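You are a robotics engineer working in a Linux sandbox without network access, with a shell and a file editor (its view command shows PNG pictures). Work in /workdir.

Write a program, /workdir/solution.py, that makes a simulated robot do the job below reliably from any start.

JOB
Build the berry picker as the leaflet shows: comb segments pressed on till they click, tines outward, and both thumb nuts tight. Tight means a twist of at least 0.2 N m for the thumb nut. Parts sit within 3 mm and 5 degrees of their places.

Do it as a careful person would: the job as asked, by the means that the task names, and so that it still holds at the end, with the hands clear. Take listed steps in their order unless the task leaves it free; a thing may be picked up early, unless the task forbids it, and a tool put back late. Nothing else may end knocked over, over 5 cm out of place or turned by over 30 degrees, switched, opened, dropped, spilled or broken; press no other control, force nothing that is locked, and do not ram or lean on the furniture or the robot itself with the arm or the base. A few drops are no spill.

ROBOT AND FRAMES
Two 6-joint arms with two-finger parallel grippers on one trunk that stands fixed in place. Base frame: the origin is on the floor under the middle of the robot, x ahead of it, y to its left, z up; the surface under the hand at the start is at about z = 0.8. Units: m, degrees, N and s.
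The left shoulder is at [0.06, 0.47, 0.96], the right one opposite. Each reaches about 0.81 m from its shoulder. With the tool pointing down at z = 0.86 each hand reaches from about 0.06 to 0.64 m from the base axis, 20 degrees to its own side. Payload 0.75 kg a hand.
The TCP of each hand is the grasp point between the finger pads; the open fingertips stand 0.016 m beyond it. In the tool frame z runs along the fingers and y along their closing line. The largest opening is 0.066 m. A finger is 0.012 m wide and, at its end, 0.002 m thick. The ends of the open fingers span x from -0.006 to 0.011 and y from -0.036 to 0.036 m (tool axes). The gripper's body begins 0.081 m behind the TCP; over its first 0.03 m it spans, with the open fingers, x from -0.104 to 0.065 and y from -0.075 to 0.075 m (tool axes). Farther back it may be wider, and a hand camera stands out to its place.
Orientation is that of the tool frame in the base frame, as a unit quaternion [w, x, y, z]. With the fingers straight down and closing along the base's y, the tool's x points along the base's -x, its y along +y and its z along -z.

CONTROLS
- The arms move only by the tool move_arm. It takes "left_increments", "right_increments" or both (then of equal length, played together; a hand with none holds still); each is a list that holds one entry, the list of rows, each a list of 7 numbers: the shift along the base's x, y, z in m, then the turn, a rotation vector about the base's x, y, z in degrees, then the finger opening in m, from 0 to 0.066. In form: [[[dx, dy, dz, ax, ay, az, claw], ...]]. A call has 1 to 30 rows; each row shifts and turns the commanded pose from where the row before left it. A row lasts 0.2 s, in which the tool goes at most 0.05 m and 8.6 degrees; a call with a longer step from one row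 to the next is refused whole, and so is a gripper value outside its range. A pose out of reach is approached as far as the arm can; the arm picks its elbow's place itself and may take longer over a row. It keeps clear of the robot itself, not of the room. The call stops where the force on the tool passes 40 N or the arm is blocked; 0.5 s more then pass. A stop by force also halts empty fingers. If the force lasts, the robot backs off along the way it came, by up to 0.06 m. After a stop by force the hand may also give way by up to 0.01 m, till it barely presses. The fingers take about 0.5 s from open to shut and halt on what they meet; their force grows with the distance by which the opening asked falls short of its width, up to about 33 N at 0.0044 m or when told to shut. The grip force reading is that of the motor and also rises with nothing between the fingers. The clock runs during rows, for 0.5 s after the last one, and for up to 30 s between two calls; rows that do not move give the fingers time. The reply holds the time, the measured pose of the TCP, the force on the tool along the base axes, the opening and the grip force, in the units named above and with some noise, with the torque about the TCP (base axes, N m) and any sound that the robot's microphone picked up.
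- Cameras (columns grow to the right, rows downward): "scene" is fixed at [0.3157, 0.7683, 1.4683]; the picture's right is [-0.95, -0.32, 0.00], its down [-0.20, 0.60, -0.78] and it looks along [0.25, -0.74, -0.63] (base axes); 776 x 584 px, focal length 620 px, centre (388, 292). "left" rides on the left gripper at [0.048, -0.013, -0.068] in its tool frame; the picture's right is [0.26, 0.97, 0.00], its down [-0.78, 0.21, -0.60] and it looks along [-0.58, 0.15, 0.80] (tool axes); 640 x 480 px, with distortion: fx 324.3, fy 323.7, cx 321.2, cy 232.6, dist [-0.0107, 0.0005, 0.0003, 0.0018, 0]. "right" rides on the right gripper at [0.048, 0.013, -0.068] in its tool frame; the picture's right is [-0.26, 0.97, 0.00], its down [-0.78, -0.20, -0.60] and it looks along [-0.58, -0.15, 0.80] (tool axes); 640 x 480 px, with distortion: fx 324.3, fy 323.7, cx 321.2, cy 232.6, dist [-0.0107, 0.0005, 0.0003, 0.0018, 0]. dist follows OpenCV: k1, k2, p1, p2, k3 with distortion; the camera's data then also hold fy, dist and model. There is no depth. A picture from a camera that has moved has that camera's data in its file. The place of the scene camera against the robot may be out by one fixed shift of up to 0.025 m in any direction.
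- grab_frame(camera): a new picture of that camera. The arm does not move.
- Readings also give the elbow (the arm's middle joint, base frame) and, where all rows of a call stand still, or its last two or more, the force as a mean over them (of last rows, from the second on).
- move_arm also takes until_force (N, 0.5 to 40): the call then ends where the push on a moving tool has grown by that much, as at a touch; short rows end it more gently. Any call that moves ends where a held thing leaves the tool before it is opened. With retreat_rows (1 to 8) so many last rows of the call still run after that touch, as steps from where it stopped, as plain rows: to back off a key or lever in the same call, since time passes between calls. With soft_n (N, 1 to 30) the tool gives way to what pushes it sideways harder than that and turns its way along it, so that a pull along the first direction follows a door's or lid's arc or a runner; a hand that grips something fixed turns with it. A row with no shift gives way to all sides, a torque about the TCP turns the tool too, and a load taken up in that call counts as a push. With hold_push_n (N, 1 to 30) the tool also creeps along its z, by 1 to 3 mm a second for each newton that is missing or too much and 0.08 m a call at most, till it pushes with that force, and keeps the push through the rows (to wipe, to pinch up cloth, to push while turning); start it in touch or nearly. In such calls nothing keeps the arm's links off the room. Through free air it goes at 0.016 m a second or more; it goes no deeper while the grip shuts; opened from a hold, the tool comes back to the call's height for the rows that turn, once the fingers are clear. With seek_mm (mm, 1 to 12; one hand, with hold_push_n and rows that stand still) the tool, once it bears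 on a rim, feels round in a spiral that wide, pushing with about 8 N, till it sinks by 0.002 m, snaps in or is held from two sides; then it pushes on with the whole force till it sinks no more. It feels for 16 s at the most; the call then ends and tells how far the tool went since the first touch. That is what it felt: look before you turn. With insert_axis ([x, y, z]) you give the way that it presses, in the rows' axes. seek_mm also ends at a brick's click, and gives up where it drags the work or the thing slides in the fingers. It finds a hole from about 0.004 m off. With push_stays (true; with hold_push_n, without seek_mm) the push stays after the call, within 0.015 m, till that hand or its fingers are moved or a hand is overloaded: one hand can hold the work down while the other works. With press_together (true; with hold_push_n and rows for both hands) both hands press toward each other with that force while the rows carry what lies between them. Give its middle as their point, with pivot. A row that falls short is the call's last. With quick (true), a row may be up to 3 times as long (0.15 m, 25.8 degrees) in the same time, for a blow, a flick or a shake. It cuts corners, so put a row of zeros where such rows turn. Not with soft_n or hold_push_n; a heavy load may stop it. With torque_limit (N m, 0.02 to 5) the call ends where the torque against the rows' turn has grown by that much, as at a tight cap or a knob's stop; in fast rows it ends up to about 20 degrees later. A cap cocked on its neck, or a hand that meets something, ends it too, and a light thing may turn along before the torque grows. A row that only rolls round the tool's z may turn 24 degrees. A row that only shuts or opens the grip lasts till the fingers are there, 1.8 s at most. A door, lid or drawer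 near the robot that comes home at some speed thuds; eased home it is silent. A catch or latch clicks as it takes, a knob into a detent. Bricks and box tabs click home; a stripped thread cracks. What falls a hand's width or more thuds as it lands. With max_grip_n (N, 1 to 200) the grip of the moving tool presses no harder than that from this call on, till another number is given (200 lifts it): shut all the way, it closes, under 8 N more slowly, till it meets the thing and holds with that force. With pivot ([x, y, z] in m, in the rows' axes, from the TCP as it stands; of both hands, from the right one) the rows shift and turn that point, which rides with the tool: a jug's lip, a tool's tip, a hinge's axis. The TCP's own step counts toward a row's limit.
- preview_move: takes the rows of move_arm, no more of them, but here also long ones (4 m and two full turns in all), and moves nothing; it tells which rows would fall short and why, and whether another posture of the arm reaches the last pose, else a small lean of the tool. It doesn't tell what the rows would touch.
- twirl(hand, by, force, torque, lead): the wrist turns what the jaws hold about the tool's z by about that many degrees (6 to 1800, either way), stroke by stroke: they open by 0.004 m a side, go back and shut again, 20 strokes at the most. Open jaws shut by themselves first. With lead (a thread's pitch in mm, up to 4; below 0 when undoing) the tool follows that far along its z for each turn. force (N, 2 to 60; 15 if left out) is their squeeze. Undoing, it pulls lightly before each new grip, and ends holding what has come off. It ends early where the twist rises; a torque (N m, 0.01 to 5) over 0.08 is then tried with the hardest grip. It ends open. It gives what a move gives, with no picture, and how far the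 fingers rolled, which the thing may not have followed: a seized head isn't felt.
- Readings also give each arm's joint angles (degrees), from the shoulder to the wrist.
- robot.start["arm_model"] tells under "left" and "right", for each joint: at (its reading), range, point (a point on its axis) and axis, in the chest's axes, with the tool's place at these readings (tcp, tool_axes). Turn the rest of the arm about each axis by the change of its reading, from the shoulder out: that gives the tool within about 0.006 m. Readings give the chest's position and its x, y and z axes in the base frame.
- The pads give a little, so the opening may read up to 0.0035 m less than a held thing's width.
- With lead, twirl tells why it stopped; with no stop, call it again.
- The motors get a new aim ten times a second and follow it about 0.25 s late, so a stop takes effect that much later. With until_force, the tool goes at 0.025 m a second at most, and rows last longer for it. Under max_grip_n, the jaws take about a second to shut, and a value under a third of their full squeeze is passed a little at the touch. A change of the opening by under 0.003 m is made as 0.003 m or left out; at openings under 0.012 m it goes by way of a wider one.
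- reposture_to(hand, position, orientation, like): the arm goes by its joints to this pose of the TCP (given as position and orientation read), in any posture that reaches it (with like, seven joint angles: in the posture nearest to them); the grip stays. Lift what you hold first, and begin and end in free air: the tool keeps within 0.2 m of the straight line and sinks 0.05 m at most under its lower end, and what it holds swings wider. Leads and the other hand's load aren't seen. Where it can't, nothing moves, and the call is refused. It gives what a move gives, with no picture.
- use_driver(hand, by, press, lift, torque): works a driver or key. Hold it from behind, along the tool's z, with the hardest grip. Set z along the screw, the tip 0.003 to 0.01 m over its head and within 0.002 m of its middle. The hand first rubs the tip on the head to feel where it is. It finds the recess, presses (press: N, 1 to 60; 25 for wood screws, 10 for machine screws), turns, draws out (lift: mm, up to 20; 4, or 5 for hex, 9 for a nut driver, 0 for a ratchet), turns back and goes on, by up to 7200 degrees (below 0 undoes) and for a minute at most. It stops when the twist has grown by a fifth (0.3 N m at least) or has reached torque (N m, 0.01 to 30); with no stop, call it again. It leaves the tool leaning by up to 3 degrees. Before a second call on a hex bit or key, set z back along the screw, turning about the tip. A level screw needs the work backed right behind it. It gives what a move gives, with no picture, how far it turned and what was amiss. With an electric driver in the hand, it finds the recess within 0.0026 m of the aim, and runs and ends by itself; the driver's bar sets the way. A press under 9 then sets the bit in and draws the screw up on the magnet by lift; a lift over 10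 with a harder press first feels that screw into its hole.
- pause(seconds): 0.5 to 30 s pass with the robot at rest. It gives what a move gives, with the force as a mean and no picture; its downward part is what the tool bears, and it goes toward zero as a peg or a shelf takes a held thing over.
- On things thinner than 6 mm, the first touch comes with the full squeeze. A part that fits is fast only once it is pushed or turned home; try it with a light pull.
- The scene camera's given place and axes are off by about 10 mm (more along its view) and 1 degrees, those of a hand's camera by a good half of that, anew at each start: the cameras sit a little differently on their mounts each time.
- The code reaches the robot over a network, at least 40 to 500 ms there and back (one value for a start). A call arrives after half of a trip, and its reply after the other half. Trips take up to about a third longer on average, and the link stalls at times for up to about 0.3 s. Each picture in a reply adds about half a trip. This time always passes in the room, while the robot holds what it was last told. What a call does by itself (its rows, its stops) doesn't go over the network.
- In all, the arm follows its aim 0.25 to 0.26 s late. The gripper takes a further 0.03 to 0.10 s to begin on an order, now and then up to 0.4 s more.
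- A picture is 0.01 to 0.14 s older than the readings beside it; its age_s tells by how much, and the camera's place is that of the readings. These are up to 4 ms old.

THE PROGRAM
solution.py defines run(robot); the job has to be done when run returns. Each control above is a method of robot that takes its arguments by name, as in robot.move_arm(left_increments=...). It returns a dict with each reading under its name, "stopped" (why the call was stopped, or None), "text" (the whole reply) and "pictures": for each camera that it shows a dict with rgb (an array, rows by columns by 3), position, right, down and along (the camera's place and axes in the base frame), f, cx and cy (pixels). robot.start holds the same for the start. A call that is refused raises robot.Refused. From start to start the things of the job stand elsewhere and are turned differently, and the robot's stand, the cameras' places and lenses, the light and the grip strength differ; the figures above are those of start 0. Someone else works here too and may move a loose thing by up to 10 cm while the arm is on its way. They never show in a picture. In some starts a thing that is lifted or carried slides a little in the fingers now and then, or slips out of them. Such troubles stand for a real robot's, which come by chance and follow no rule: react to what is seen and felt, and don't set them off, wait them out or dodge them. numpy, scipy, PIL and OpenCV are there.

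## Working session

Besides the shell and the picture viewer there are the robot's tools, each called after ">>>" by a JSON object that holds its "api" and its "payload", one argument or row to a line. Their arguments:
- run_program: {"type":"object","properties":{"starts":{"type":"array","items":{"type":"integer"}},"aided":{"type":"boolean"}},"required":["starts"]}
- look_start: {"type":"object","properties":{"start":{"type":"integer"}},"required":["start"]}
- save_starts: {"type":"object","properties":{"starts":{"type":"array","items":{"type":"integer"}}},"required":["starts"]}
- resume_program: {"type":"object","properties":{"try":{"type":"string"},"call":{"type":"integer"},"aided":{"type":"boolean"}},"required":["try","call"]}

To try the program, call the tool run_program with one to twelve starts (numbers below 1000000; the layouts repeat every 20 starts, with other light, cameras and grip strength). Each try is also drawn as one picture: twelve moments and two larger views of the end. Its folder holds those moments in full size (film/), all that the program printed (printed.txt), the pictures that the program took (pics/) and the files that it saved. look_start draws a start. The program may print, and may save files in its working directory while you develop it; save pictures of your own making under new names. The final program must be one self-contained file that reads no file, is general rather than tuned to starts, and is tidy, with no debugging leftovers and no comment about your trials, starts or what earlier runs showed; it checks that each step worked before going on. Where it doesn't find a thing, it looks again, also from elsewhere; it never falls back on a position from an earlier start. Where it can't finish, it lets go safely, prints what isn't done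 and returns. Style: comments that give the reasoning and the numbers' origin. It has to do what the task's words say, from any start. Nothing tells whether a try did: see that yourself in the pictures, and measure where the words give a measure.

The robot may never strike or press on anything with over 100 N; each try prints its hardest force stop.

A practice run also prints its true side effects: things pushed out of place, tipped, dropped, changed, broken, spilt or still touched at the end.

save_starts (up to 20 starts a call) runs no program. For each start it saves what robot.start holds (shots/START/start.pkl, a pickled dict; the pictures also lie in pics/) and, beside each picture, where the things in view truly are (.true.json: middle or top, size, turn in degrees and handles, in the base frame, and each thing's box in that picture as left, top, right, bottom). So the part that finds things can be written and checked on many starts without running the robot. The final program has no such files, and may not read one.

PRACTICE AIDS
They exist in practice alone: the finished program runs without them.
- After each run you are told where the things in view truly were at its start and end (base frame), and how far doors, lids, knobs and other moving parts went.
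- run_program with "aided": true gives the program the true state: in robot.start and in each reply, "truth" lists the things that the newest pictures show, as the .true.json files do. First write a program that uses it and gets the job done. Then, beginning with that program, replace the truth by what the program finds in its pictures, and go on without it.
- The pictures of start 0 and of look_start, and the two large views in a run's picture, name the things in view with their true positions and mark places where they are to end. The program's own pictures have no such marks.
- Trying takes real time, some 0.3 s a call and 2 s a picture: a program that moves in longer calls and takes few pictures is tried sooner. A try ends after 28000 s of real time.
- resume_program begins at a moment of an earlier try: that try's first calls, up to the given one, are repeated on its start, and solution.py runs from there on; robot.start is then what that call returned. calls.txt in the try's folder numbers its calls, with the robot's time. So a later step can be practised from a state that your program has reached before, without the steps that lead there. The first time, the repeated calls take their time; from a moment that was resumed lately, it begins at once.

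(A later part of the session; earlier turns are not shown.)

```bash
cd /workdir && cat src/d_arm.py
```

```text
# ---------------------------------------------------------------------------
# The arms. Joints are (waist, shoulder, elbow, forearm roll, wrist pitch, tool roll).
# Poses are kept in the work frame: that of the picker's floor where it was first seen.
# ---------------------------------------------------------------------------
UPPER = np.array([0.06, 0.0, 0.3])      # shoulder to elbow at rest, from arm_model
FOREARM, HAND = 0.3, 0.1998             # elbow to wrist, wrist to TCP
DOWN = np.diag([-1.0, 1.0, -1.0])       # the tool pointing down, its camera toward the robot
TIP = np.array([3.3, 0, 16]) * MM       # middle of the fingertips' edge in the tool frame
OPEN = 0.066
# A joint's aim has to lead it by the sag to carry the arm, and by the band on top of that to
# overcome its friction. Measured by stepping the arms to and fro, with the wrist 0.5 m out;
# the shoulder's figures grow with that distance, by the last two (per m).
SAG = np.array([0, -1.24, -0.52, 0, 0, 0]) * DEG
BAND = np.array([0.26, 0.76, 0.33, 0.12, 0.14, 0.26]) * DEG
SAG_GROWTH, BAND_GROWTH = -3.2 * DEG, 1.4 * DEG
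STIFFNESS = np.array([75, 150, 185, 38, 40, 25])    # N m for a radian of lead, from the same steps
# What is unknown about an arm before it has seen anything, as standard deviations after the
# manual's figures: six joint zeros, the camera's place on the hand, the robot's place.
ARM_DOUBT = np.r_[np.array([1, 1, 1, 2.5, 2.5, 4]) * DEG, [7 * MM] * 3, [0.6 * DEG] * 3,
                  np.array([15, 15, 8]) * MM, np.array([0.4, 0.4, 2]) * DEG]
# What these 18 numbers leave unexplained of a well-seen pose.
ARM_NOISE = spread(0.3, 0.1)


def finger_pieces(gap):
    """Corners (mm, tool frame) of the fingers' blades and of their thick roots."""
    blade = [(x, y, 16) for x in (-1.7, 8.3) for y in (0, 1.6)]
    neck = [(x, y, -25) for x in (-16.4, 16.4) for y in (4.1, 19.7)]
    root = [(x, y, z) for x in (-26, 26) for y in (4.1, 30) for z in (-43, -81)]
    return [(np.array(piece) + (0, gap / MM / 2, 0)) * (1, side, 1)
            for piece in (blade + neck, neck + root) for side in (-1, 1)]


def make_blades(gap):
    s = Shape()
    for piece in finger_pieces(gap)[:2]:
        s.lump(piece, BLACK, pitch=1.5)
    return s.done()


@functools.lru_cache(None)
def make_hand(gap):
    """All that rides with the tool, as one hand's camera shows the other hand."""
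    s = Shape()
    for piece in finger_pieces(gap):
        s.lump(piece, BLACK, pitch=4)
    s.box((-30, 27), (-75, 75), (-102, -81), BLACK, 8)       # the fingers' rail
    s.box((27, 64), (-25, 25), (-88, -60), BLACK, 8)         # the camera on its stalk
    s.box((-104, -30), (-23, 23), (-135, -97), BLACK, 8)     # the bracket opposite
    s.box((-32, 32), (-32, 32), (-230, -102), BLACK, 15)     # the wrist
    return s.done()


def glide(A, B, shift=10 * MM, turn=4 * DEG):
    """Poses on the straight way from A to B, in steps no longer than given."""
    way, swing = B[:3, 3] - A[:3, 3], rotvec(B @ inv(A))
    count = int(max(np.linalg.norm(way) / shift, np.linalg.norm(swing) / turn)) + 1
    return np.array([pose(A[:3, 3] + way * s, rot(swing * s) @ A[:3, :3])
                     for s in np.arange(1, count + 1) / count])


def joint_line(a, b):
    """Rows from a to b at about 0.2 m/s."""
    count = int(np.max(np.abs(b - a) / (np.array([4, 4, 5, 7, 7, 8]) * DEG))) + 1
    return list(np.linspace(a, b, count + 1)[1:])


class Arm:
    def __init__(self, robot, name):
        self.robot, self.name = robot, name
        self.sign = -1 if name == 'left' else 1
        start = robot.start
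        self.shoulder = np.add(start['chest position'], start['arm_model'][name]['point'][1])
        self.base = np.eye(4)
        self.errors, self.doubt, self.sightings = np.zeros(18), np.diag(ARM_DOUBT ** 2), []
        self.grip, self.load = OPEN, None
        self.hold = self.taken = None       # the load's pose in the tool frame: now, and when it was taken
        self.take_readings(start)
        self.mount = inv(self.chain(self.q)) @ Picture(start['pictures'][name]).told
        # The joints' aims, the way each last moved (-1, 0, 1), and the lead that was found missing.
        self.aim, self.way, self.bias = self.q, np.zeros(6), np.zeros(6)

    # ----- kinematics -----
    def chain(self, q, joints=False):
        """The tool's pose for joint angles q as the motors reckon it (and elbow and wrist)."""
        upper = rot(Z * self.sign * q[0]) @ rot(Y * q[1])
        fore = upper @ rot(Y * q[2])
        wrist = fore @ rot(Z * self.sign * q[3]) @ rot(Y * q[4])
        elbow_at = self.shoulder + upper @ UPPER
        wrist_at = elbow_at + fore[:, 2] * FOREARM
        T = pose(wrist_at + wrist[:, 2] * HAND, wrist @ rot(Z * self.sign * q[5]))
        return (T, elbow_at, wrist_at) if joints else T

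    def solve(self, T):
        """The inverse of chain, elbow up; T may be a stack of poses."""
        w = T[..., :3, 3] - HAND * T[..., :3, 2] - self.shoulder
        upper, crank = np.linalg.norm(UPPER), np.arctan2(UPPER[0], UPPER[2])
        heading = np.arctan2(w[..., 1], w[..., 0])
        bend = np.arccos(np.clip(((w ** 2).sum(-1) - upper ** 2 - FOREARM ** 2) / (2 * upper * FOREARM), -1, 1))
        lift = (np.arctan2(np.hypot(w[..., 0], w[..., 1]), w[..., 2])
                - np.arctan2(FOREARM * np.sin(bend), upper + FOREARM * np.cos(bend)))
        fore = Rotation.from_euler('ZY', np.stack([heading, lift + bend], -1).reshape(-1, 2)).as_matrix()
        M = np.swapaxes(fore, 1, 2).reshape(T[..., :3, :3].shape) @ T[..., :3, :3]
        return np.stack([self.sign * heading, lift - crank, bend + crank,
                         self.sign * np.arctan2(M[..., 1, 2], M[..., 0, 2]),
                         np.arccos(np.clip(M[..., 2, 2], -1, 1)),
                         self.sign * np.arctan2(M[..., 2, 1], -M[..., 2, 0])], -1)

    def footing(self, errors=None):
        """The robot's base frame in the work frame."""
        return nudge(np.eye(4), (self.errors if errors is None else errors)[12:]) @ self.base

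    def tool_at(self, q, errors=None):
        """Where the tool truly is when the motors read q."""
        errors = self.errors if errors is None else errors
        return self.footing(errors) @ self.chain(q + errors[:6])

    def lens(self, errors=None):
        """Where the camera truly is in the tool frame."""
        return nudge(self.mount, (self.errors if errors is None else errors)[6:12])

    def joints_for(self, T):
        return self.solve(inv(self.footing()) @ T) - self.errors[:6]

    @property
    def tool(self):
        return self.tool_at(self.q)

    # ----- learning the arm's errors from pictures -----
    def expect(self, q, T, errors=None):
        """A pose in the camera's axes: of the work frame at joint angles q, else of the tool."""
        camera = self.lens(errors) if q is None else self.tool_at(q, errors) @ self.lens(errors)
        return inv(camera) @ T

    def slopes(self, q, T):
        here = self.expect(q, T)
        return np.array([between(here, self.expect(q, T, self.errors + step)) for step in np.eye(18) * 1e-5]).T / 1e-5

    def doubt_of(self, q, T):
        J = self.slopes(q, T)
        return J @ self.doubt @ J.T + ARM_NOISE

    def learn(self, q, T, found):
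        """Takes in that a thing at the known pose T was found thus in a picture."""
        damp = np.linalg.inv(np.eye(6) + found.info @ ARM_NOISE)
        self.sightings.append((q, T, found.T, damp @ found.info, damp @ found.pull))
        for _ in range(3):
            info = np.diag(ARM_DOUBT ** -2.0)
            pull = -info @ self.errors
            for q, T, seen, weight, lean in self.sightings:
                J = self.slopes(q, T)
                info += J.T @ weight @ J
                pull += J.T @ (lean - weight @ between(seen, self.expect(q, T)))
            self.doubt = np.linalg.inv(info)
            self.errors = self.errors + self.doubt @ pull

    # ----- moving -----
    def aim_for(self, q, way):
        farther = np.hypot(*(self.chain(q, joints=True)[2] - self.shoulder)[:2]) - 0.5
        aim = q + SAG + way * BAND + self.bias
        aim[1] += farther * (SAG_GROWTH + way[1] * BAND_GROWTH)
        return aim

    def take_readings(self, reply):
        w, x, y, z = reply[self.name + '_orientation']
        self.q = self.solve(pose(reply[self.name + '_position'], Rotation.from_quat([x, y, z, w]).as_matrix()))
        self.gap = reply[self.name + '_finger_gap']
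        self.reply = reply

    def anchor(self, q):
        """Goes to q by absolute pose, after which the commanded pose is known exactly."""
        T = self.chain(q)
        x, y, z, w = Rotation.from_matrix(T[:3, :3]).as_quat()
        try:
            self.take_readings(self.robot.reposture_to(
                hand=self.name, position=T[:3, 3].tolist(), orientation=[w, x, y, z],
                like=np.insert(q / DEG, 2, 0).tolist()))
        except self.robot.Refused as e:
            say('   ANCHOR REFUSED', e)
            self.send([q] * 2)
        self.aim, self.way = np.array(q), np.zeros(6)

    def send(self, aims, **options):
        """Sends joint aims as rows; tells whether all of them were played."""
        rows, last = [], self.chain(self.aim)
        for T in [T for q in aims for T in [self.chain(q)]]:
            for step in glide(last, T, 49 * MM, 8.5 * DEG):
                rows.append([*(step[:3, 3] - last[:3, 3]), *rotvec(step @ inv(last)) / DEG, self.grip])
                last = step
        rows = np.round(rows, 6).tolist()
        for i in range(0, len(rows), 30):
            reply = self.robot.move_arm(**{self.name + '_increments': [rows[i:i + 30]]}, **options)
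            self.take_readings(reply)
            if reply['stopped'] or any('out of reach' in key for key in reply):
                self.aim, self.way = self.q, np.zeros(6)
                return False
        self.aim = np.array(aims[-1])
        return True

    def jacobian(self, q, point=(0, 0, 0)):
        """How a point of the tool shifts and the tool turns, in the work frame, with each joint."""
        here = self.tool_at(q)
        near = [self.tool_at(q + step) for step in np.eye(6) * 1e-5]
        return np.array([np.r_[apply(T, point) - apply(here, point), rotvec(T @ inv(here))] for T in near]).T / 1e-5

    def aims_along(self, path):
        last, aims = self.q, []
        for q in path:
            moves = np.abs(q - last) > 0.05 * DEG
            self.way = np.where(moves, np.sign(q - last), self.way)
            last = np.where(moves, q, last)
            aims.append(self.aim_for(last, self.way))
        return aims

    def follow(self, path, rest=1, **options):
        """Takes the joints along a path, each aim leading by the joint's band."""
        aims = self.aims_along(path)
        return self.send(aims + aims[-1:] * rest, **options)

    def line(self, T, shift=15 * MM, turn=6 * DEG, **options):
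        return self.follow(self.joints_for(glide(self.tool, T, shift, turn)), **options)

    def ramp(self, T, point, drift=(0, 0), roll=0.03 * DEG):
        """The way down to T, as a function that gives the tool's pose at a height above it.

        A joint at rest may be anywhere within its band, but one that slides trails its aim by a
        known amount. So the tool also tilts a little as it comes down, about a point of its own,
        just enough to keep the waist and the elbow sliding (by roll and 0.06 degrees a mm).
        drift is a sideways offset for each unit of height, to pass a neighbour."""
        J, up = self.jacobian(self.joints_for(T), point), np.r_[drift, 1]
        plain = np.linalg.solve(J, np.r_[up, 0, 0, 0])
        rates = plain[0] + np.copysign(roll / MM, plain[0]), min(plain[2], -0.06 * DEG / MM)
        tilt = J[3:] @ np.linalg.solve(np.vstack([J[[0, 1, 2, 5]], np.eye(6)[[0, 2]]]), np.r_[up, 0, rates])
        pivot = apply(T, point)

        def at(height):
            turn = rot(tilt * max(height, 0))
            return pose(pivot - turn @ pivot + (up if height > 0 else Z) * height, turn) @ T
        return at

    def sliding(self, ramp):
        return np.sign(self.joints_for(ramp(1 * MM)) - self.joints_for(ramp(3 * MM)))

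    def poise(self, ramp, height):
        """Goes to a height on a ramp. Rows add up small errors, so it ends by absolute pose."""
        top = ramp(height)
        if np.linalg.norm(top[:3, 3] - self.tool[:3, 3]) > 4 * MM:
            self.line(top, shift=8 * MM, rest=0)
        self.anchor(self.aim_for(self.joints_for(top), -self.sliding(ramp)))

    def come_down(self, ramp, top, bottom, step=2 * MM):
        """Slides down a ramp between two heights."""
        self.way = self.sliding(ramp)
        aims = [self.aim_for(self.joints_for(ramp(h)), self.way)
                for h in np.linspace(top, bottom, int((top - bottom) / step) + 2)]
        return self.send(aims + aims[-1:] * 2)

    def adapt(self, T, gain=0.7):
        """After a free slide to T. Some of the miss is chance, so not all of it is made good."""
        self.bias = np.clip(self.bias + gain * (self.joints_for(T) - self.q), -1.5 * DEG, 1.5 * DEG)

    def push(self, force, point):
        """Presses straight down from where the tool is. A command that merely lies lower would
        push sideways as well, so each joint gets the lead that its share of the load needs."""
        lead = self.jacobian(self.q, point)[:3].T @ (-Z * force) / STIFFNESS
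        self.way = np.where(np.abs(lead) > 0.2 * BAND, np.sign(lead), 0)
        return self.send(np.linspace(self.aim, self.aim_for(self.q, self.way) + lead, 4)[[1, 2, 3, 3, 3]])

    def relax(self):
        self.way = np.zeros(6)
        return self.send(np.linspace(self.aim, self.aim_for(self.q, self.way), 3)[[1, 2, 2]])

    # ----- seeing -----
    def photo(self):
        picture = Picture(self.robot.grab_frame(camera=self.name)['pictures'][self.name])
        picture.q, picture.gap = self.solve(picture.told @ inv(self.mount)), self.gap
        self.mask_fingers(picture)
        return picture

    def mask_fingers(self, picture, margin=3):
        mask = np.zeros(picture.free.shape, np.uint8)
        for piece in finger_pieces(picture.gap):
            # Points all over the piece, as some of its corners lie behind the lens.
            share = np.linspace(0, 1, 9)[:, None, None, None]
            points = apply(inv(self.lens()), (piece * share + piece[:, None] * (1 - share)).reshape(-1, 3) * MM)
            points = points[points[:, 2] > 6 * MM]
            pixels = points[:, :2] / points[:, 2:] * picture.f + picture.centre
            cv2.fillConvexPoly(mask, cv2.convexHull(np.round(pixels).astype(np.int32)), 1)
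        picture.free = cv2.dilate(mask, np.ones((2 * margin + 1,) * 2, np.uint8)) == 0
```

```bash
cd /workdir && cat src/e_plan.py src/g_bench.py
```

```text
# ---------------------------------------------------------------------------
# Planning: which hand takes a part how, and which way it goes.
# ---------------------------------------------------------------------------
class Part:
    def __init__(self, kind, T):
        self.kind, self.shape, self.T = kind, SHAPES[kind], T
        self.seat = None        # its pose on the floor, once it is built in


# Places to pinch, in mm: the closing axis, the width there, a point midway between the pads,
# how far the fingertips reach past that point, and a price for being off the part's middle.
# The tips stay above a comb's tines and above the bar's underside, where the combs will be.
PINCHES = dict(
    comb=[(X, 22, (0, 0, 12.5), 5, 0), (Y, 17, (0, 0, 9), 5, 0.3)],
    bar=[(X, 19.6, (0, y, 25), 4, (y / 40) ** 2) for y in (-40, -20, 0, 20, 40)],
    side=[(Y, 13, (x, 0, z), 10, ((x - 5) / 45) ** 2) for x, z in ((-45, 43), (-12, 51), (0, 51), (28, 51))],
    back=[(X, 12, (0, y, 51), 10, (y / 35) ** 2) for y in (-30, -15, 0, 15, 30)],
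    gate=[(X, 7.8, (0, y, 48), 12, (y / 35) ** 2) for y in (-30, -15, 0, 15, 30)],
    lid=[(Y, 22, (x, 0, 41.5), 10, (x / 25) ** 2) for x in (-20, 0, 20)],
    nut=[(X, 26, (0, 0, 10), 6, 0)])
ELBOW_LEAST = 29 * DEG      # any straighter, and the elbow no longer follows its aim
TILT_MOST = 50 * DEG        # any more, and the camera or the bracket meets the board
STOPOVER_RISE = 0.03
TRAVEL_HEIGHT = 0.08        # over all that may lie about unseen; the racks' walls end at 68 mm


class Grasp:
    """A way to hold a part: the tool's pose in the part's frame."""

    def __init__(self, axis, width, point, depth, price, lean):
        along = rot(axis * lean * DEG) @ -Z
        turn = np.c_[np.cross(axis, along), axis, along]
        depth -= 4 * abs(np.sin(lean * DEG))   # the tips' edge is 10 mm long, so its corner dips in a lean
        self.T = pose(np.array(point) * MM + along * depth * MM - turn @ TIP, turn)
        self.point, self.width, self.price, self.lean = np.array(point) * MM, width * MM, price, lean
        self.opening = round(self.width + 14 * MM, 3)


@functools.lru_cache(None)
def grasps_of(kind):
    """All grasps in which the hand does not run into the part itself."""
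    grasps = [Grasp(side * axis, *rest, lean) for axis, *rest in PINCHES[kind] for side in (-1, 1)
              for lean in (*range(-45, 46, 5), *range(60, 301, 15))]
    return [g for g in grasps if clearance(make_hand(g.opening), g.T, SHAPES[kind], np.eye(4)) > 1 * MM]


@functools.lru_cache(None)
def twins(kind):
    return np.array([pose(turn=rot(Z * 2 * np.pi * i / SYMMETRY[kind])) for i in range(SYMMETRY[kind])])


def strain(arm, tools):
    """How ill a stack of tool poses suits an arm; inf if it cannot take them."""
    q = arm.joints_for(tools)
    tilt = np.arccos(np.clip(-tools[..., 2, 2], -1, 1))
    low = np.array([-100 * DEG, -60 * DEG, ELBOW_LEAST, -100 * DEG, 15 * DEG, -168 * DEG])
    high = np.array([100, 66, 145, 100, 121, 168]) * DEG
    cost = (tilt / (22 * DEG)) ** 2 + (np.maximum(50 * DEG - q[..., 2], 0) / (14 * DEG)) ** 2
    return np.where(((q > low) & (q < high)).all(-1) & (tilt < TILT_MOST), cost, np.inf)


def room(shape, T, parts):
    return min(clearance(shape, T, part.shape, part.T) for part in parts)


def arm_room(arm, q, gap, parts):
    """The least room round the hand and the forearm at joint angles q."""
    tool, elbow, wrist = arm.chain(q + arm.errors[:6], joints=True)
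    footing = arm.footing()
    forearm = apply(footing, np.linspace(elbow, wrist, 8))
    tall = [p.shape.distance(apply(inv(p.T), forearm), 0.1) - 35 * MM for p in parts if p.kind == 'surroundings']
    return min([room(make_hand(gap), footing @ tool, parts), *tall])


class Station:
    """A pose in which a part is picked up or put down, and the poses on its way down to it."""

    def __init__(self, kind, T, parts, way=None):
        self.kind, self.T, self.parts = kind, T, parts
        way = way or [shifted(T, Z * STOPOVER_RISE)]
        self.way = np.array([*way, *glide(way[-1], shifted(T, Z * 10 * MM), 30 * MM)])
        self.known = {}

    def strains(self, arm):
        """For each grasp and each twin pose of the part."""
        holds = twins(self.kind)[None] @ np.array([g.T for g in grasps_of(self.kind)])[:, None]
        return np.max([strain(arm, T @ holds) for T in (self.T, *self.way[:-1:2])], axis=0)

    def best(self, arm, grasp, strains):
        """The least cost of a grasp here, tight places counted in, and the part's twin pose for it."""
        if (arm, grasp) not in self.known:
            best = np.inf, None
            for i in np.argsort(strains):
                if strains[i] >= best[0]:
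                    break
                twin = twins(self.kind)[i]
                cost = strains[i] + self.tightness(arm, grasp.opening, twin @ grasp.T)
                if cost < best[0]:
                    best = cost, self.T @ twin
            self.known[arm, grasp] = best
        return self.known[arm, grasp]

    def tightness(self, arm, opening, hold):
        # The fingertips come near the board and the neighbours by design; the rest of the hand
        # is judged on the way down as well, where it wants more room.
        low = arm_room(arm, arm.joints_for(self.T @ hold), opening, self.parts)
        if low < 0.3 * MM:
            return np.inf
        high = min(arm_room(arm, q, opening, self.parts) for q in arm.joints_for(self.way @ hold))
        return np.inf if high < 2.5 * MM else 0.3 * soft(low, 3 * MM, 0) + 2 * soft(high, 9 * MM, 2 * MM)


def way_in(kind, T):
    return [T @ flat(x * MM, 0, z * MM, yaw * DEG) for x, z, yaw in WAYS_IN[kind]]


class Carry:
    """One hand takes a part from one pose to another."""

    def __init__(self, arm, grasp, start, end, cost):
        self.arm, self.grasp, self.start, self.end, self.cost = arm, grasp, start, end, cost


def plan_carry(arms, start, end, limit=np.inf):
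    """The cheapest carry from one station to another, or None."""
    grasps, offers, best = grasps_of(start.kind), [], None
    for arm in arms:
        a, b = start.strains(arm), end.strains(arm)
        hopes = a.min(1) + b.min(1) + [g.price for g in grasps]
        offers += [(hopes[i], arm, grasps[i], a[i], b[i]) for i in np.flatnonzero(hopes < limit)]
    for hope, arm, grasp, a, b in sorted(offers, key=lambda offer: offer[0]):
        if hope >= limit:
            break
        at_end, end_pose = end.best(arm, grasp, b)
        if at_end < limit:
            at_start, start_pose = start.best(arm, grasp, a)
            if at_start + at_end + grasp.price < limit:
                limit = at_start + at_end + grasp.price
                best = Carry(arm, grasp, start_pose, end_pose, limit)
    return best


def varied_grasps(arms, station):
    """For each arm and each lean the cheapest grasp that suits a station, as (cost, arm, grasp)."""
    grasps, found = grasps_of(station.kind), {}
    for arm in arms:
        strains = station.strains(arm)
        hopes = strains.min(1) + [g.price for g in grasps]
        for i in np.argsort(hopes)[:np.isfinite(hopes).sum()]:
            key = arm, *grasps[i].T[:3, 1:3].round(2).ravel()
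            if key not in found and grasps[i].lean % 10 == 0:
                cost = station.best(arm, grasps[i], strains[i])[0] + grasps[i].price
                if cost < np.inf:
                    found[key] = cost, arm, grasps[i]
    return list(found.values())


def free_spots(shape, board, parts):
    """Poses all over the board for a part, with the room that each has (seen from above)."""
    cell, half = 2 * MM, SHAPES['board'].high[:2]
    free = np.ones((2 * half / cell).astype(int), np.uint8)
    for part in parts:
        if part.kind != 'board':
            for corners in part.shape.corners:
                cells = (apply(inv(board) @ part.T, corners)[:, :2] + half) / cell
                cv2.fillConvexPoly(free, cv2.convexHull(np.round(cells[:, ::-1]).astype(np.int32)), 0)
    distance = cv2.distanceTransform(free, cv2.DIST_L2, 5) * cell
    spots = np.array([flat(x, y, 0, yaw) for yaw in np.arange(0, 2 * np.pi, 20 * DEG)
                      for x in np.arange(-0.195, 0.15, 0.015) for y in np.arange(-0.3, 0.31, 0.015)])
    footprint = np.array(list(itertools.product(*[np.linspace(low, high, int((high - low) / 0.012) + 2)
                                                  for low, high in zip(shape.low[:2], shape.high[:2])])))
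    points = np.swapaxes(spots[:, :2, :2] @ footprint.T, 1, 2) + spots[:, None, :2, 3]
    on_board = (np.abs(points) < half - 4 * MM).all((1, 2))
    cells = ((points[on_board] + half) / cell).astype(int)
    return board @ spots[on_board], distance[cells[..., 0], cells[..., 1]].min(1)


def plan_stopover(arms, start, end, board, keep_off=(), limit=np.inf):
    """A carry to a free spot on the board from which a second carry gets to the end station
    (if there is one). Returns the cost of both and the first carry."""
    spots, rooms = free_spots(SHAPES[start.kind], board, [*start.parts, *keep_off])
    spots, rooms = spots[rooms > 12 * MM], rooms[rooms > 12 * MM]
    extras = 1.5 * np.linalg.norm(spots[:, :3, 3] - start.T[:3, 3], axis=1) + 1.5 * soft(rooms, 30 * MM, 12 * MM)
    hopes = extras
    for station in (start, end) if end else (start,):
        hopes = hopes + np.min([cost + strain(arm, shifted(spots @ grasp.T, Z * STOPOVER_RISE))
                                for cost, arm, grasp in varied_grasps(arms, station)]
                               + [np.full(len(spots), np.inf)], axis=0)
    best = None
    for tried, i in enumerate(np.argsort(hopes)[:80]):
        if hopes[i] >= limit or (best and tried >= 10):
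            break
        stop = Station(start.kind, spots[i], start.parts)
        first = plan_carry(arms, start, stop, limit - extras[i])
        second = first and end and plan_carry(arms, stop, end, limit - extras[i] - first.cost)
        if first and (second or not end):
            limit, best = extras[i] + first.cost + (second.cost if end else 0), first
    return limit, best


def raised(arm, q, height):
    """Joint angles with the tool at least that high, drawn in as far as the reach demands."""
    T = arm.tool_at(q)
    if T[2, 3] >= height:
        return q
    T[2, 3] = height
    inward = unit((apply(arm.footing(), arm.shoulder) - T[:3, 3]) * (1, 1, 0))
    while arm.joints_for(T)[2] < min(q[2], 45 * DEG) - 0.1 * DEG:
        T = shifted(T, inward * 4 * MM)
    return arm.joints_for(T)


def plan_way(arm, goal, parts):
    """Rows of joint angles from where the arm is to the goal, as low as is safe; or None."""
    gap = round(max(arm.gap, arm.grip), 3)
    riders = [(make_hand(gap), np.eye(4))] + ([(arm.load.shape, arm.hold)] if arm.load else [])
    corners = np.vstack([apply(T, shape.hull) for shape, T in riders])

    def room_at(q):
        tool = arm.tool_at(q)
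        return min([arm_room(arm, q, gap, parts)] + [room(shape, tool @ T, parts) for shape, T in riders[1:]])

    ends = [(apply(arm.tool_at(q), corners), room_at(q)) for q in (arm.q, goal)]
    for height in (0, *np.arange(0.06, 0.37, 0.025)):
        stops = [arm.q, raised(arm, arm.q, height), raised(arm, goal, height), goal]
        legs = [joint_line(a, b) for a, b in zip(stops, stops[1:]) if a is not b]
        rows = [q for leg in legs for q in leg]
        for q in [q for a, b in zip([arm.q] + rows, rows) for q in np.linspace(a, b, 3)[1:]]:
            points = apply(arm.tool_at(q), corners)
            aside = [np.linalg.norm((points - there)[:, :2], axis=1).max() for there, _ in ends]
            # Near its ends a way need not have more room than they have.
            wanted = min(12 * MM, *[least - 1 * MM + 0.1 * far for far, (_, least) in zip(aside, ends)])
            if (min(aside) > 60 * MM and points[:, 2].min() < TRAVEL_HEIGHT) or room_at(q) < wanted:
                break
        else:
            # The arm lags a quarter of a second, so it waits at the corners.
            return [q for leg in legs for q in leg + leg[-1:]][:-1]
    return None


# ---------------------------------------------------------------------------
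# What is where: keeping track of the parts in the hands' pictures.
# ---------------------------------------------------------------------------
class Trouble(Exception):
    """A step that did not work."""


class Missing(Trouble):
    def __init__(self, part):
        super().__init__('the %s is not where it was' % part.kind)
        self.part = part


# Shares of edge points met. A part in its place gives 0.45 to 0.8, in deep shade down to 0.3;
# a wrong place gives 0.2, seldom more.
GOOD_FIT, FAIR_FIT = 0.45, 0.28


class Bench:
    def __init__(self, robot):
        self.robot = robot
        self.arms = [Arm(robot, 'left'), Arm(robot, 'right')]
        self.floor = Part('floor', np.eye(4))
        self.parts = [self.floor]

    def besides(self, *parts):
        return [p for p in self.parts if p not in parts and all(p is not arm.load for arm in self.arms)]

    def built(self):
        return [p for p in self.parts if p.seat is not None]

    def in_the_way(self, arm, picture, shape, T, leave_out):
        """The things that may hide some of a shape at T (camera's axes), as fit wants them."""
        back = inv(arm.tool_at(picture.q) @ arm.lens())
        things = [(p.shape, back @ p.T) for p in self.besides(*leave_out) if p.kind not in ('board', 'surroundings')]
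        if arm.load and arm.load not in leave_out:
            things.append((arm.load.shape, inv(arm.lens()) @ arm.hold))
        middle = apply(T, shape.middle)

        def may_hide(other, U):
            at = apply(U, other.middle)
            share = np.clip(at @ middle / (middle @ middle), 0, 1)
            return np.linalg.norm(at - share * middle) < other.span + share * shape.span
        return [thing for thing in things if may_hide(*thing)]

    def sight(self, arm, picture, shape, T, doubt, leave_out):
        """Fits a shape that is expected at T. Adds to the fit its pose in the work frame: as this
        arm sees it from here (seen), and with the camera's share of the difference taken off (true)."""
        guess, both = arm.expect(picture.q, T), doubt + arm.doubt_of(picture.q, T)
        found = fit(picture, shape, guess, both, self.in_the_way(arm, picture, shape, guess, leave_out))
        step = between(guess, found.T)
        found.seen, found.true = nudge(T, step), nudge(T, doubt @ np.linalg.solve(both, step))
        return found

    def sight_floor(self, arm, picture, shift=1.5, turn=0.8):
        """Follows the floor, which lies loose, with what is built on it.
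        Returns its pose as this arm sees it from here, or None."""
        shape, built, fits = Shape(), self.built(), []
        shape.add(self.floor.shape, np.eye(4))
        for part in built:
            shape.add(part.shape, part.seat)
        shape.done()
        for widen in (1, 4):
            doubt = spread((shift * widen, shift * widen, 0.01), (0.01, 0.01, turn * widen))
            fits.append(self.sight(arm, picture, shape, self.floor.T, doubt, [self.floor, *built]))
            note('floor', fits[-1], between(self.floor.T, fits[-1].seen))
            if fits[-1].score > GOOD_FIT:
                break
        found = fits[-1] if fits[-1].score > fits[0].score + 0.05 else fits[0]
        if found.score < FAIR_FIT or found.count < 40:
            return None
        self.floor.T = flat(*found.true[:2, 3], 0, yaw_of(found.true))
        for part in built:
            part.T = self.floor.T @ part.seat
        return found.seen

    def sight_loose(self, arm, picture, part, shift=4.0, turn=4.0):
        """Follows a part that lies about. Returns its pose as this arm sees it, or None."""
        found = self.sight(arm, picture, part.shape, part.T, spread((shift, shift, 0.2), (0.2, 0.2, turn)), [part])
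        note(part.kind, found, between(part.T, found.seen))
        if found.score < FAIR_FIT:
            return None
        part.T = found.true
        return found.seen

    def sight_load(self, arm, picture):
        """Checks how the part sits between the fingers; tells whether it has been seen there.

        One camera tells little along its line of sight, so the hold found at the picking stands
        until the part has plainly slid down the pads or turned on them."""
        A = adjoint(inv(arm.taken) @ pose(TIP - Z * 4 * MM))
        guess = inv(arm.lens()) @ arm.taken
        kept, slid = (fit(picture, arm.load.shape, guess, A @ doubt @ A.T) for doubt in (
            spread((0.3, 0.15, 0.3), (0.25, 0.4, 0.25)), spread((1.0, 0.15, 4.0), (0.25, 6.0, 0.25))))
        note('held ' + arm.load.kind, kept, between(guess, kept.T))
        if slid.score > kept.score + 0.05: note('     slid?', slid, between(guess, slid.T))
        if slid.score > max(kept.score + 0.2, GOOD_FIT):
            say('   SLID')
            arm.hold = arm.taken = arm.lens() @ slid.T
        elif kept.score > FAIR_FIT:
            arm.hold = arm.lens() @ kept.T
        return max(kept.score, slid.score) > FAIR_FIT
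```

```bash
cd /workdir && cat src/h_act.py w/dev.py w/x1.py w/x2.py w/r3.py w/r5.py w/r6.py; cat w/mk.sh w/lg.sh; cat w/pv.py
```

```text
# ---------------------------------------------------------------------------
# Picking, carrying and building in.
# ---------------------------------------------------------------------------
RAMP, HOVER = 17 * MM, 5 * MM       # above an entry: where the slide down begins, and its last halt


ENTRY_PUSH = dict(comb=(6, 9))


class Builder(Bench):
    def go(self, arm, q):
        """Takes an arm to joint angles q round all that is known to stand about."""
        for other in self.arms:
            if other is not arm and np.abs(other.q - other.park).max() > 5 * DEG:
                self.travel(other, other.park)
        self.travel(arm, q)

    def travel(self, arm, q):
        arm.bias = np.zeros(6)
        way = plan_way(arm, q, self.besides())
        if way is None:
            raise Trouble('no free way for the %s arm' % arm.name)
        if not arm.follow(way, rest=2):
            raise Trouble('the %s arm was stopped on its way' % arm.name)

    def squeeze(self, arm, opening):
        arm.grip = opening
        arm.send([arm.aim] * 2)

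    def pick(self, part, carry):
        arm, grasp = carry.arm, carry.grasp
        twin = inv(part.T) @ carry.start
        arm.grip = OPEN
        tool = carry.start @ grasp.T
        self.go(arm, raised(arm, arm.joints_for(tool), tool[2, 3] + 55 * MM))
        if self.sight_loose(arm, arm.photo(), part) is None:
            raise Missing(part)
        arm.grip = grasp.opening
        arm.line(arm.ramp(part.T @ twin @ grasp.T, TIP)(20 * MM), shift=10 * MM, rest=2)
        seen = self.sight_loose(arm, arm.photo(), part, 1.5, 1.5)
        if seen is None:
            raise Missing(part)
        ramp = arm.ramp(seen @ twin @ grasp.T, TIP)
        arm.poise(ramp, 20 * MM)
        arm.come_down(ramp, 20 * MM, 7 * MM, step=3 * MM)
        say('   hover', between(ramp(7 * MM), arm.tool) / SC)
        arm.adapt(ramp(7 * MM))
        arm.come_down(ramp, 7 * MM, 0)
        say('   at part', between(ramp(0), arm.tool) / SC)
        self.squeeze(arm, 0.0)
        say('   gap', arm.gap, grasp.width)
        if not -4 * MM < arm.gap - grasp.width < 2 * MM:
            raise Trouble('the fingers missed the %s' % part.kind)
        # The pads have drawn the part into their middle and turned it square to them.
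        pads = pose(apply(inv(grasp.T), grasp.point))
        slid = between(pads, inv(arm.tool) @ seen @ twin @ grasp.T @ pads) * (1, 0, 1, 0, 1, 0)
        arm.load = part
        arm.hold = arm.taken = nudge(pads, slid) @ inv(grasp.T @ pads)
        arm.line(shifted(arm.tool, Z * STOPOVER_RISE), shift=6 * MM, rest=2)
        self.sight_load(arm, arm.photo())

    def release(self, arm, grasp, rise):
        part = arm.load
        part.T = arm.tool @ arm.hold
        self.squeeze(arm, round(grasp.width + 9 * MM, 3))
        arm.load = None
        arm.line(shifted(arm.tool, Z * rise), shift=8 * MM)

    def put_down(self, carry):
        arm, part = carry.arm, carry.arm.load
        self.go(arm, arm.joints_for(shifted(carry.end @ inv(arm.hold), Z * STOPOVER_RISE)))
        self.sight_load(arm, arm.photo())
        tool = carry.end @ inv(arm.hold)
        ramp = arm.ramp(tool, TIP)
        arm.poise(ramp, RAMP)
        arm.come_down(ramp, RAMP, -3 * MM, step=3 * MM)
        say('   put down', between(tool, arm.tool) / SC)
        arm.relax()
        self.release(arm, carry.grasp, 35 * MM)
        part.T = flat(*part.T[:2, 3], 0, yaw_of(part.T))

    def gauge(self, arm, seat):
        """Looks at the held part and the floor together. Returns the tool's pose for the seat."""
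        picture = arm.photo()
        if not self.sight_load(arm, picture):
            say('   NOT SEEN in the hand')
        floor = self.sight_floor(arm, picture)
        if floor is None:
            raise Trouble('the floor is not where it was')
        return floor @ seat @ inv(arm.hold)

    def thread(self, arm, seat, seated, entry, points, first):
        """Brings the held part's holes over their pegs, and a few mm down onto them."""
        kind = arm.load.kind
        neighbours = [p.seat[:2, 3] for p in self.built() if p.kind == kind == 'comb']
        drift = self.floor.T[:2, :2] @ unit(seat[:2, 3] - np.mean(neighbours, 0)) / 4 if neighbours else (0, 0)

        def ramp_to(seated, offset):
            middle = apply(arm.hold, points.mean(0))
            return arm.ramp(shifted(seated, Z * entry + offset), middle, drift, 0.03 * DEG if first else 0)

        for attempt in range(8):
            offset = rot(Z * 2.4 * attempt) @ X * 0.35 * MM * np.sqrt(max(attempt - 1, 0))
            for loop in range(3):
                ramp = ramp_to(seated, offset)
                arm.poise(ramp, RAMP)
                arm.come_down(ramp, RAMP, HOVER)
                if abs(arm.tool[2, 3] - ramp(HOVER)[2, 3]) < 6 * MM:
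                    arm.adapt(ramp(HOVER))
                say('   hover', (apply(arm.tool @ arm.hold, points.mean(0)) - apply(ramp(HOVER) @ arm.hold, points.mean(0))) / MM, rotvec(arm.tool @ inv(ramp(HOVER))) / DEG)
                seated = self.gauge(arm, seat)
                ramp = ramp_to(seated, offset)
                miss = apply(arm.tool @ arm.hold, points) - apply(ramp(HOVER) @ arm.hold, points)
                say('   miss', (miss / MM).round(1).tolist())
                if np.linalg.norm(miss[:, :2], axis=1).max() < 1.3 * MM and miss[:, 2].min() > -2.5 * MM:
                    break
            arm.come_down(ramp, HOVER, -6 * MM, step=1.5 * MM)
            for force in (*ENTRY_PUSH.get(kind, (3,)), None):
                sunk = apply(ramp(0) @ arm.hold, points) - apply(arm.tool @ arm.hold, points)
                say('   ENTRY', kind, attempt, 'loops', loop + 1, 'next', force, 'sunk', (sunk / MM).round(1).tolist(), arm.reply[arm.name + '_wrist_force'], brief(arm.reply))
                if sunk[:, 2].mean() > 3.8 * MM:
                    return seated
                if force:
                    arm.push(force, apply(arm.hold, points.mean(0)))
        raise Trouble('the %s does not go on' % kind)

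    def build_in(self, carry, seat):
        arm, part = carry.arm, carry.arm.load
        place = pose(seat[:3, 3])
        twin = inv(place) @ seat
        self.go(arm, arm.joints_for(way_in(part.kind, self.floor.T @ place)[0] @ twin @ inv(arm.hold)))
        seated = self.gauge(arm, seat)
        way = np.array(way_in(part.kind, seated @ arm.hold @ inv(twin))) @ twin @ inv(arm.hold)
        if way[0][2, 3] - seated[2, 3] > ENTRIES[part.kind][0][0] * MM + RAMP + 5 * MM:
            arm.anchor(arm.aim_for(arm.joints_for(way[0]), np.zeros(6)))
            for T in way:
                arm.line(T, shift=6 * MM, turn=4 * DEG, rest=2)
                say('   way in', between(T, arm.tool) / SC, arm.reply[arm.name + '_wrist_force'])
        for i, (entry, points) in enumerate(ENTRIES[part.kind]):
            seated = self.thread(arm, seat, seated, entry * MM, np.array(points) * MM, i == 0)
        if part.kind == 'nut':
            checkpoint(self, 'nut on'); raise SystemExit
        above = arm.tool[2, 3] - seated[2, 3]
        if part.kind != 'comb':
            arm.come_down(arm.ramp(shifted(seated, Z * above), TIP), 0, -above - 4 * MM, step=3 * MM)
        say('   seat', (arm.tool[:3, 3] - seated[:3, 3]) / MM, arm.reply[arm.name + '_wrist_force'], brief(arm.reply))
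        for force in (12, 16, 20, 24, 28) if part.kind == 'comb' else (5,):
            if 'snap' in arm.reply['text']:
                break
            arm.push(force, apply(arm.hold, carry.grasp.point))
            say('   push', force, (arm.tool[:3, 3] - seated[:3, 3]) / MM, arm.reply[arm.name + '_wrist_force'], brief(arm.reply))
        arm.relax()
        say('   SEATED', part.kind, between(arm.tool @ arm.hold, self.gauge(arm, seat) @ arm.hold) / SC)
        self.release(arm, carry.grasp, 40 * MM)
        part.seat = seat
        part.T = self.floor.T @ seat
        self.sight_floor(arm, arm.photo())

    def carry_to_seat(self, kind, seat):
        """Builds in the handiest part of a kind, by way of a free spot if need be."""
        for _ in range(4):
            best, direct, chosen, carry = np.inf, False, None, None
            for part in [p for p in self.parts if p.kind == kind and p.seat is None]:
                start = Station(kind, part.T, self.besides(part))
                end = Station(kind, self.floor.T @ seat, self.besides(part), way_in(kind, self.floor.T @ seat))
                plan = plan_carry(self.arms, start, end, best)
                if plan:
                    best, direct, chosen, carry = plan.cost, True, part, plan
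                if best > 2.5:
                    cost, plan = plan_stopover(self.arms, start, end, self.board.T, limit=best - 2.5)
                    if plan:
                        best, direct, chosen, carry = cost + 2.5, False, part, plan
            if carry is None:
                raise Trouble('no way to bring a %s to its place' % kind)
            say('carry', kind, carry.arm.name, 'direct' if direct else 'stopover', round(best, 1), 'lean', round(np.arccos(-carry.grasp.T[2, 2]) / DEG), carry.start[:3, 3], carry.end[:3, 3])
            self.pick(chosen, carry)
            if direct:
                return self.build_in(carry, inv(self.floor.T) @ carry.end)
            self.put_down(carry)

# ---------------- development helpers (not in the final program) ----------------
import pickle, os, time
np.set_printoptions(precision=2, suppress=True, linewidth=200)
SC = np.r_[[MM] * 3, [DEG] * 3]
class Tap:
    """logs all calls"""
    def __init__(s, robot):
        s.r = robot; s.start = robot.start; s.Refused = robot.Refused; s.calls = []; s.truth = {}; s.tag = ''
        s.note(robot.start)
    def note(s, r):
        if r.get('truth'): s.truth_now = r['truth']
    def __getattr__(s, name):
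        f = getattr(s.r, name)
        def g(**kw):
            r = f(**kw); s.note(r)
            s.calls.append(dict(name=name, kw=kw, tag=s.tag, r={k: ({c: {a: b for a, b in p.items() if a != 'rgb'} for c, p in v.items()} if k == 'pictures' else v) for k, v in r.items()}))
            return r
        return g
def true_pose(t):
    n = t['name']; T = flat(*t['centre'], (t['yaw'] + 90) * DEG)
    off = {'picker floor': (0, 0, -47), 'comb segment': (38.5, 0, -9), 'clamp bar': (0, 0, -14), 'picker side': (0, 0, -31), 'picker back': (0, 0, -31),
           'berry gate': (0, 0, -26), 'handle plate': (0, 0, -26), 'thumb nut': (0, 0, -8)}.get(n, (0, 0, -9))
    return T @ pose(np.array(off) * MM)
def truths(tr, name): return [true_pose(t) for t in tr if t['name'] == name]
def brief(r):
    return ' | '.join(l for l in r['text'].split('\n') if not any(k in l for k in ('_position', '_orientation', '_moment', 'joint angles', '_elbow', 'chest ', 'joints allow', '_gripper_force', '_finger_gap', '_wrist_force', '_mean force')))
KIND={'comb segment':'comb','clamp bar':'bar','picker side':'side','picker back':'back','berry gate':'gate','handle plate':'lid','thumb nut':'nut','picker floor':'floor'}
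def say(*a): print(*a)
def note(name, f, step): print('   fit %s %.2f n%d' % (name, f.score, f.count), (step / SC).round(1))
PICS = []
_photo = Arm.photo
def _p(s):
    p = _photo(s); b = BENCH[0]
    d = dict(p.__dict__); d.update(rgb=cv2.imencode('.png', p.rgb.astype(np.uint8), [cv2.IMWRITE_PNG_COMPRESSION, 1])[1], smooth=None, free=np.packbits(p.free), arm=s.name, tool=s.tool_at(p.q), lens=s.lens(), call=len(s.robot.calls) + CALL0[0],
        hold=(s.load.kind, s.hold) if s.load else None, parts=[(x.kind, x.T, x.seat) for x in b.parts if x is not s.load], truth=getattr(s.robot, 'truth_now', None))
    with open('pics.pkl', 'ab') as f: pickle.dump(d, f)
    PICS.append(1); print('  [pic %d call %d]' % (len(PICS) - 1, d['call']))
    return p
Arm.photo = _p
BENCH = [None]; CALL0 = [0]
def checkpoint(b, tag=''):
    n = len(b.robot.calls) + CALL0[0]
    st = dict(n=n, arms=[{k: v for k, v in a.__dict__.items() if k not in ('robot', 'load')} for a in b.arms], load=[b.parts.index(a.load) if a.load else None for a in b.arms],
              parts=[{k: v for k, v in p.__dict__.items() if k != 'shape'} for p in b.parts], extra={k: v for k, v in b.__dict__.items() if k not in ('robot', 'arms', 'parts', 'floor', 'board')})
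    pickle.dump(st, open('ck_%d.pkl' % n, 'wb')); print('CHECKPOINT', n, tag, 'cpu %.0f' % time.process_time(), 't', b.arms[0].reply['time_s'], b.arms[1].reply['time_s'])
def restore(cls, robot, path):
    st = pickle.load(open('/workdir/runs/' + path, 'rb')); b = cls.__new__(cls); b.robot = robot; b.parts = []; b.arms = []; CALL0[0] = st['n']
    for d in st['parts']:
        p = Part(d['kind'], d['T']); p.__dict__.update(d); b.parts.append(p)
    for d, l in zip(st['arms'], st['load']):
        a = Arm.__new__(Arm); a.__dict__.update(d); a.robot = robot; a.load = None if l is None else b.parts[l]; b.arms.append(a)
    b.floor = b.parts[0]; b.board = [p for p in b.parts if p.kind == 'board'][0]; b.__dict__.update(st['extra']); BENCH[0] = b
    return b
def true_layout(b, i):
    import json
    T = {}
    for c in ['scene', 'left', 'right']:
        for t in json.load(open(f'/workdir/shots/{i}/pics/000_{c}.true.json'))['things']: T[(t['name'], tuple(t['centre']))] = t
    F = truths(T.values(), 'picker floor')[0]; b.F = F
    b.parts += [Part(KIND[t['name']], inv(F) @ true_pose(t)) for t in T.values() if t['name'] in KIND and t['name'] != 'picker floor']
    b.board = Part('board', flat(.02, 0, 0))
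    b.parts += [b.board, Part('surroundings', flat(.02, 0, 0)), Part('side_rack', flat(.09, .25, 0)), Part('back_rack', flat(.105, -.25, 0))]
    return F
def report(b):
    tr = getattr(b.robot, 'truth_now', [])
    F = truths(tr, 'picker floor')
    if F: print('TRUTH floor', between(b.F, F[0])[[0, 1, 5]] / SC[[0, 1, 5]], [(KIND[t['name']], *(between(F[0], true_pose(t))[[0, 1, 2]] / MM).round(1).tolist(), round(yaw_of(inv(F[0]) @ true_pose(t)) / DEG), t['tilt']) for t in tr if t['name'] in KIND and t['name'] != 'picker floor' and np.abs(between(F[0], true_pose(t))[:2]).max() < .08])

def quiet(f):
    """the tool's reply shows the tail of the prints, so they go to a file of their own"""
    def run(robot):
        import sys, traceback
        out = sys.stdout; sys.stdout = open('log.txt', 'w', buffering=1)
        try: f(robot)
        except Exception: traceback.print_exc(file=sys.stdout)
        finally:
            sys.stdout = out; print(''.join(open('log.txt').readlines()[-3:])[-500:])
    return run

def auto_restore(cls, robot):
    import glob
    s = os.getcwd().split('start')[-1]
    for f in sorted(glob.glob(f'/workdir/runs/*_start{s}/ck_*.pkl'), reverse=True):
        n = f.split('ck_')[-1][:-4]
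        try: L = [l.split() for l in open(os.path.dirname(f) + '/calls.txt')]
        except OSError: continue
        if any(l[0] == n and abs(float(l[1]) - robot.start['time_s']) < .06 for l in L):
            print('restored', f); return restore(cls, robot, f.split('runs/')[1])
    raise SystemExit('no checkpoint')

def aim_cam(arm, target, yaw, dist, up=0.45, lim=0.57):
    """tool pose that shows target above the picture centre, leaning as reach needs"""
    lens = arm.lens(); d = unit(lens[:3, :3] @ np.array([0, -up, 1.0]))
    sh = apply(arm.footing(), arm.shoulder); az = np.arctan2(*(target - sh)[1::-1])
    for t in range(0, 60):
        R = rot(Z * az) @ rot(-Y * t * DEG) @ rot(Z * (yaw - az)) @ DOWN
        T = pose(target - R @ (d * dist + lens[:3, 3]), R)
        if np.linalg.norm(T[:3, 3] - HAND * R[:, 2] - sh) < lim: break
    return T

def calibrate(arm, robot, PICS):
    I = np.eye(4)
    for k, (yaw, dist) in enumerate([(0, .30), (0, .25), (45, .24), (95, .25), (-40, .26), (-85, .27), (0, .23)]):
        T = aim_cam(arm, np.array([0, 0, .02]), arm.sign * yaw * DEG, dist, lim=.57 - .02 * (k % 3))
        arm.grip = OPEN if k % 2 == 0 else .04
        arm.follow(joint_line(arm.q, arm.joints_for(T)), rest=2)
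        p = arm.photo(); PICS.append(p); p.free[:] = True
        f = fit(p, make_blades(p.gap), arm.expect(None, I), arm.doubt_of(None, I))
        f = fit(p, make_blades(p.gap), f.T, arm.doubt_of(None, I) * .1 + ARM_NOISE)
        if f.score > .4: arm.learn(None, I, f)
        arm.mask_fingers(p)
        C = arm.doubt_of(p.q, I); G = arm.expect(p.q, I)
        g = fit(p, SHAPES['floor'], G, C)
        if k < 2:
            rng = np.random.default_rng(0)
            gs = [fit(p, SHAPES['floor'], nudge(G, np.linalg.cholesky(C) @ rng.normal(size=6) * .8), C * .4) for _ in range(12)]
            g = max(gs + [g], key=lambda f: f.score)
            g = fit(p, SHAPES['floor'], g.T, C * .1)
        print(arm.name, k, 'blades %.2f floor %.2f' % (f.score, g.score), g.count, between(G, g.T) / SC)
        if g.score > .45: arm.learn(p.q, I, g)
    print(arm.errors / np.r_[[DEG] * 6, SC, SC]); print(np.sqrt(np.diag(arm.doubt)) / np.r_[[DEG] * 6, SC, SC])

def refind(b, part):
    b.robot.grab_frame(camera='scene')
    c = [inv(b.F) @ true_pose(t) for t in b.robot.truth_now if KIND.get(t['name']) == part.kind]
    c = [T for T in c if all(np.linalg.norm(T[:2, 3] - p.T[:2, 3]) > .01 for p in b.parts if p.kind == part.kind and p is not part)]
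    T = min(c, key=lambda T: np.linalg.norm(T[:3, 3] - part.T[:3, 3])); print('REFIND', part.kind, between(part.T, T) / SC); part.T = T

def go_on(b, until=None):
    try:
        for kind, seats in SEATS.items():
            if kind == until: return
            for seat in seats[::-1] if kind == 'comb' else seats:
                seat = pose(np.array(seat) * MM)
                if any(p.kind == kind and np.allclose(p.seat[:3, 3], seat[:3, 3]) for p in b.built()): continue
                for k in range(3):
                    try: b.carry_to_seat(kind, seat); break
                    except Missing as e: refind(b, e.part)
                else: return
                report(b); checkpoint(b, kind)
    except (SystemExit, Trouble) as e: print('END', e)

@quiet
def run(robot):
    robot = Tap(robot); b = BENCH[0] = Builder(robot)
    F = true_layout(b, int(os.getcwd().split('start')[-1]) % 20)
    for a in b.arms:
        a.park = a.solve(pose((.22, -a.sign * .33, 1.12), DOWN)); a.anchor(a.park); a.base = inv(F)
    for a in b.arms:
        calibrate(a, robot, [])
        if a.name == 'left': a.follow(joint_line(a.q, a.park))
    checkpoint(b)
    go_on(b)

@quiet
def run(robot):
    robot = Tap(robot); b = auto_restore(Builder, robot); go_on(b)

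@quiet
def run(robot):
    robot = Tap(robot); b = auto_restore(Builder, robot); arm = b.arms[0]
    def show(tag):
        r = arm.reply; robot.grab_frame(camera='left')
        n = [t for t in robot.truth_now if t['name'] == 'thumb nut' and t['centre'][2] > .85]; f = [t for t in robot.truth_now if t['name'] == 'picker floor']
        print(tag, (arm.tool[:3, 3] / MM).round(1), r['left_wrist_force'], r['left_moment'], r['left_finger_gap'], brief(r), [(t['centre'], t['yaw'], t['tilt'], {k: v for k, v in t.items() if k not in ('name', 'centre', 'yaw', 'tilt', 'size', 'foot_top_z')}) for t in n], [(t['centre'][:2], t['yaw']) for t in f])
    show('start'); print(arm.q / DEG)
    nut = arm.tool @ arm.hold; print(nut[:3, 3] / MM)
    arm.push(3, apply(arm.hold, (0, 0, 0))); show('push'); arm.relax(); show('relax')
    nut = arm.tool @ arm.hold; c = pose(nut[:3, 3]); T0 = arm.tool
    def at(a, dz=0): return shifted(c @ pose(turn=rot(Z * a * DEG)) @ inv(c) @ T0, Z * dz)
    def turn(a0, a1, dz, **o):
        ok = arm.follow(arm.joints_for(np.array([at(a, dz) for a in np.linspace(a0, a1, int(abs(a1 - a0) / 8) + 2)[1:]])), rest=2, **o); return ok
    s = 60 if arm.q[5] < 0 else 0
    lo, hi = (-120, 0) if arm.joints_for(at(-120))[5] * arm.q[5] > 0 or abs(arm.q[5]) < 1 else (-10, 110)
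    print(lo, hi)
    turn(0, lo, -3 * MM); show('turned')
    for k in range(14):
        b.squeeze(arm, .034); dz = arm.tool[2, 3] - T0[2, 3] if k == 0 else dz
        turn(lo, hi, dz); b.squeeze(arm, 0); show('regrip')
        z0 = arm.tool[2, 3]; turn(hi, lo, dz - 2 * MM); show('turned %d' % k); dz = arm.tool[2, 3] - T0[2, 3]
#!/bin/bash
# usage: mk.sh extra.py...  -> solution.py
cd /workdir; cat src/[a-x]_*.py "$@" > solution.py; python -c "import ast;ast.parse(open('solution.py').read())"
#!/bin/bash
grep "carry\|REFIND\|REFUSED\|ENTRY\|SEATED\|push\|SLID\|   seat\|CHECK\|END\|Error\|NOT SEEN\|gap\|way in\|TRUTH\|^[A-Z]" /workdir/runs/$1/log.txt | cut -c1-${2:-190}
# usage: pv.py RUN idx,idx [crop|full] : pictures of a run with the believed models drawn in
from eng import *
import sys
def load(run):
    out=[]
    with open(f'/workdir/runs/{run}/pics.pkl','rb') as f:
        while True:
            try: out.append(pickle.load(f))
            except EOFError: return out
def pic(d):
    p=Picture.__new__(Picture);p.__dict__=dict(d);p.rgb=cv2.imdecode(d['rgb'],1).astype(np.float32);p.smooth=cv2.GaussianBlur(p.rgb,(0,0),.6)
    p.free=np.unpackbits(d['free'])[:p.rgb[...,0].size].reshape(p.rgb.shape[:2])>0
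    p.cam=d['tool']@d['lens'];return p
def items(p):
    it=[(SHAPES[p.hold[0]],inv(p.lens)@p.hold[1])] if p.hold else []
    return it+[(SHAPES[k],inv(p.cam)@T) for k,T,s in p.parts if k not in('surroundings',)]
if __name__=='__main__':
    D=load(sys.argv[1]);mode=sys.argv[3] if len(sys.argv)>3 else 'full';out=[]
    for i in map(int,sys.argv[2].split(',')):
        p=pic(D[i]);p.rgb=(p.rgb/255)**.7*255
        sc=2 if 'crop' in mode else 1
        im=draw(p,[] if 'raw' in mode else items(p),sc)
        if 'crop' in mode: im=im[200:680,320:960]
        im=im.copy();cv2.putText(im,str(i),(5,470),0,.8,(0,255,255),2);out.append(im)
    mont(out,2 if len(out) in(2,4) else min(3,len(out)))
```

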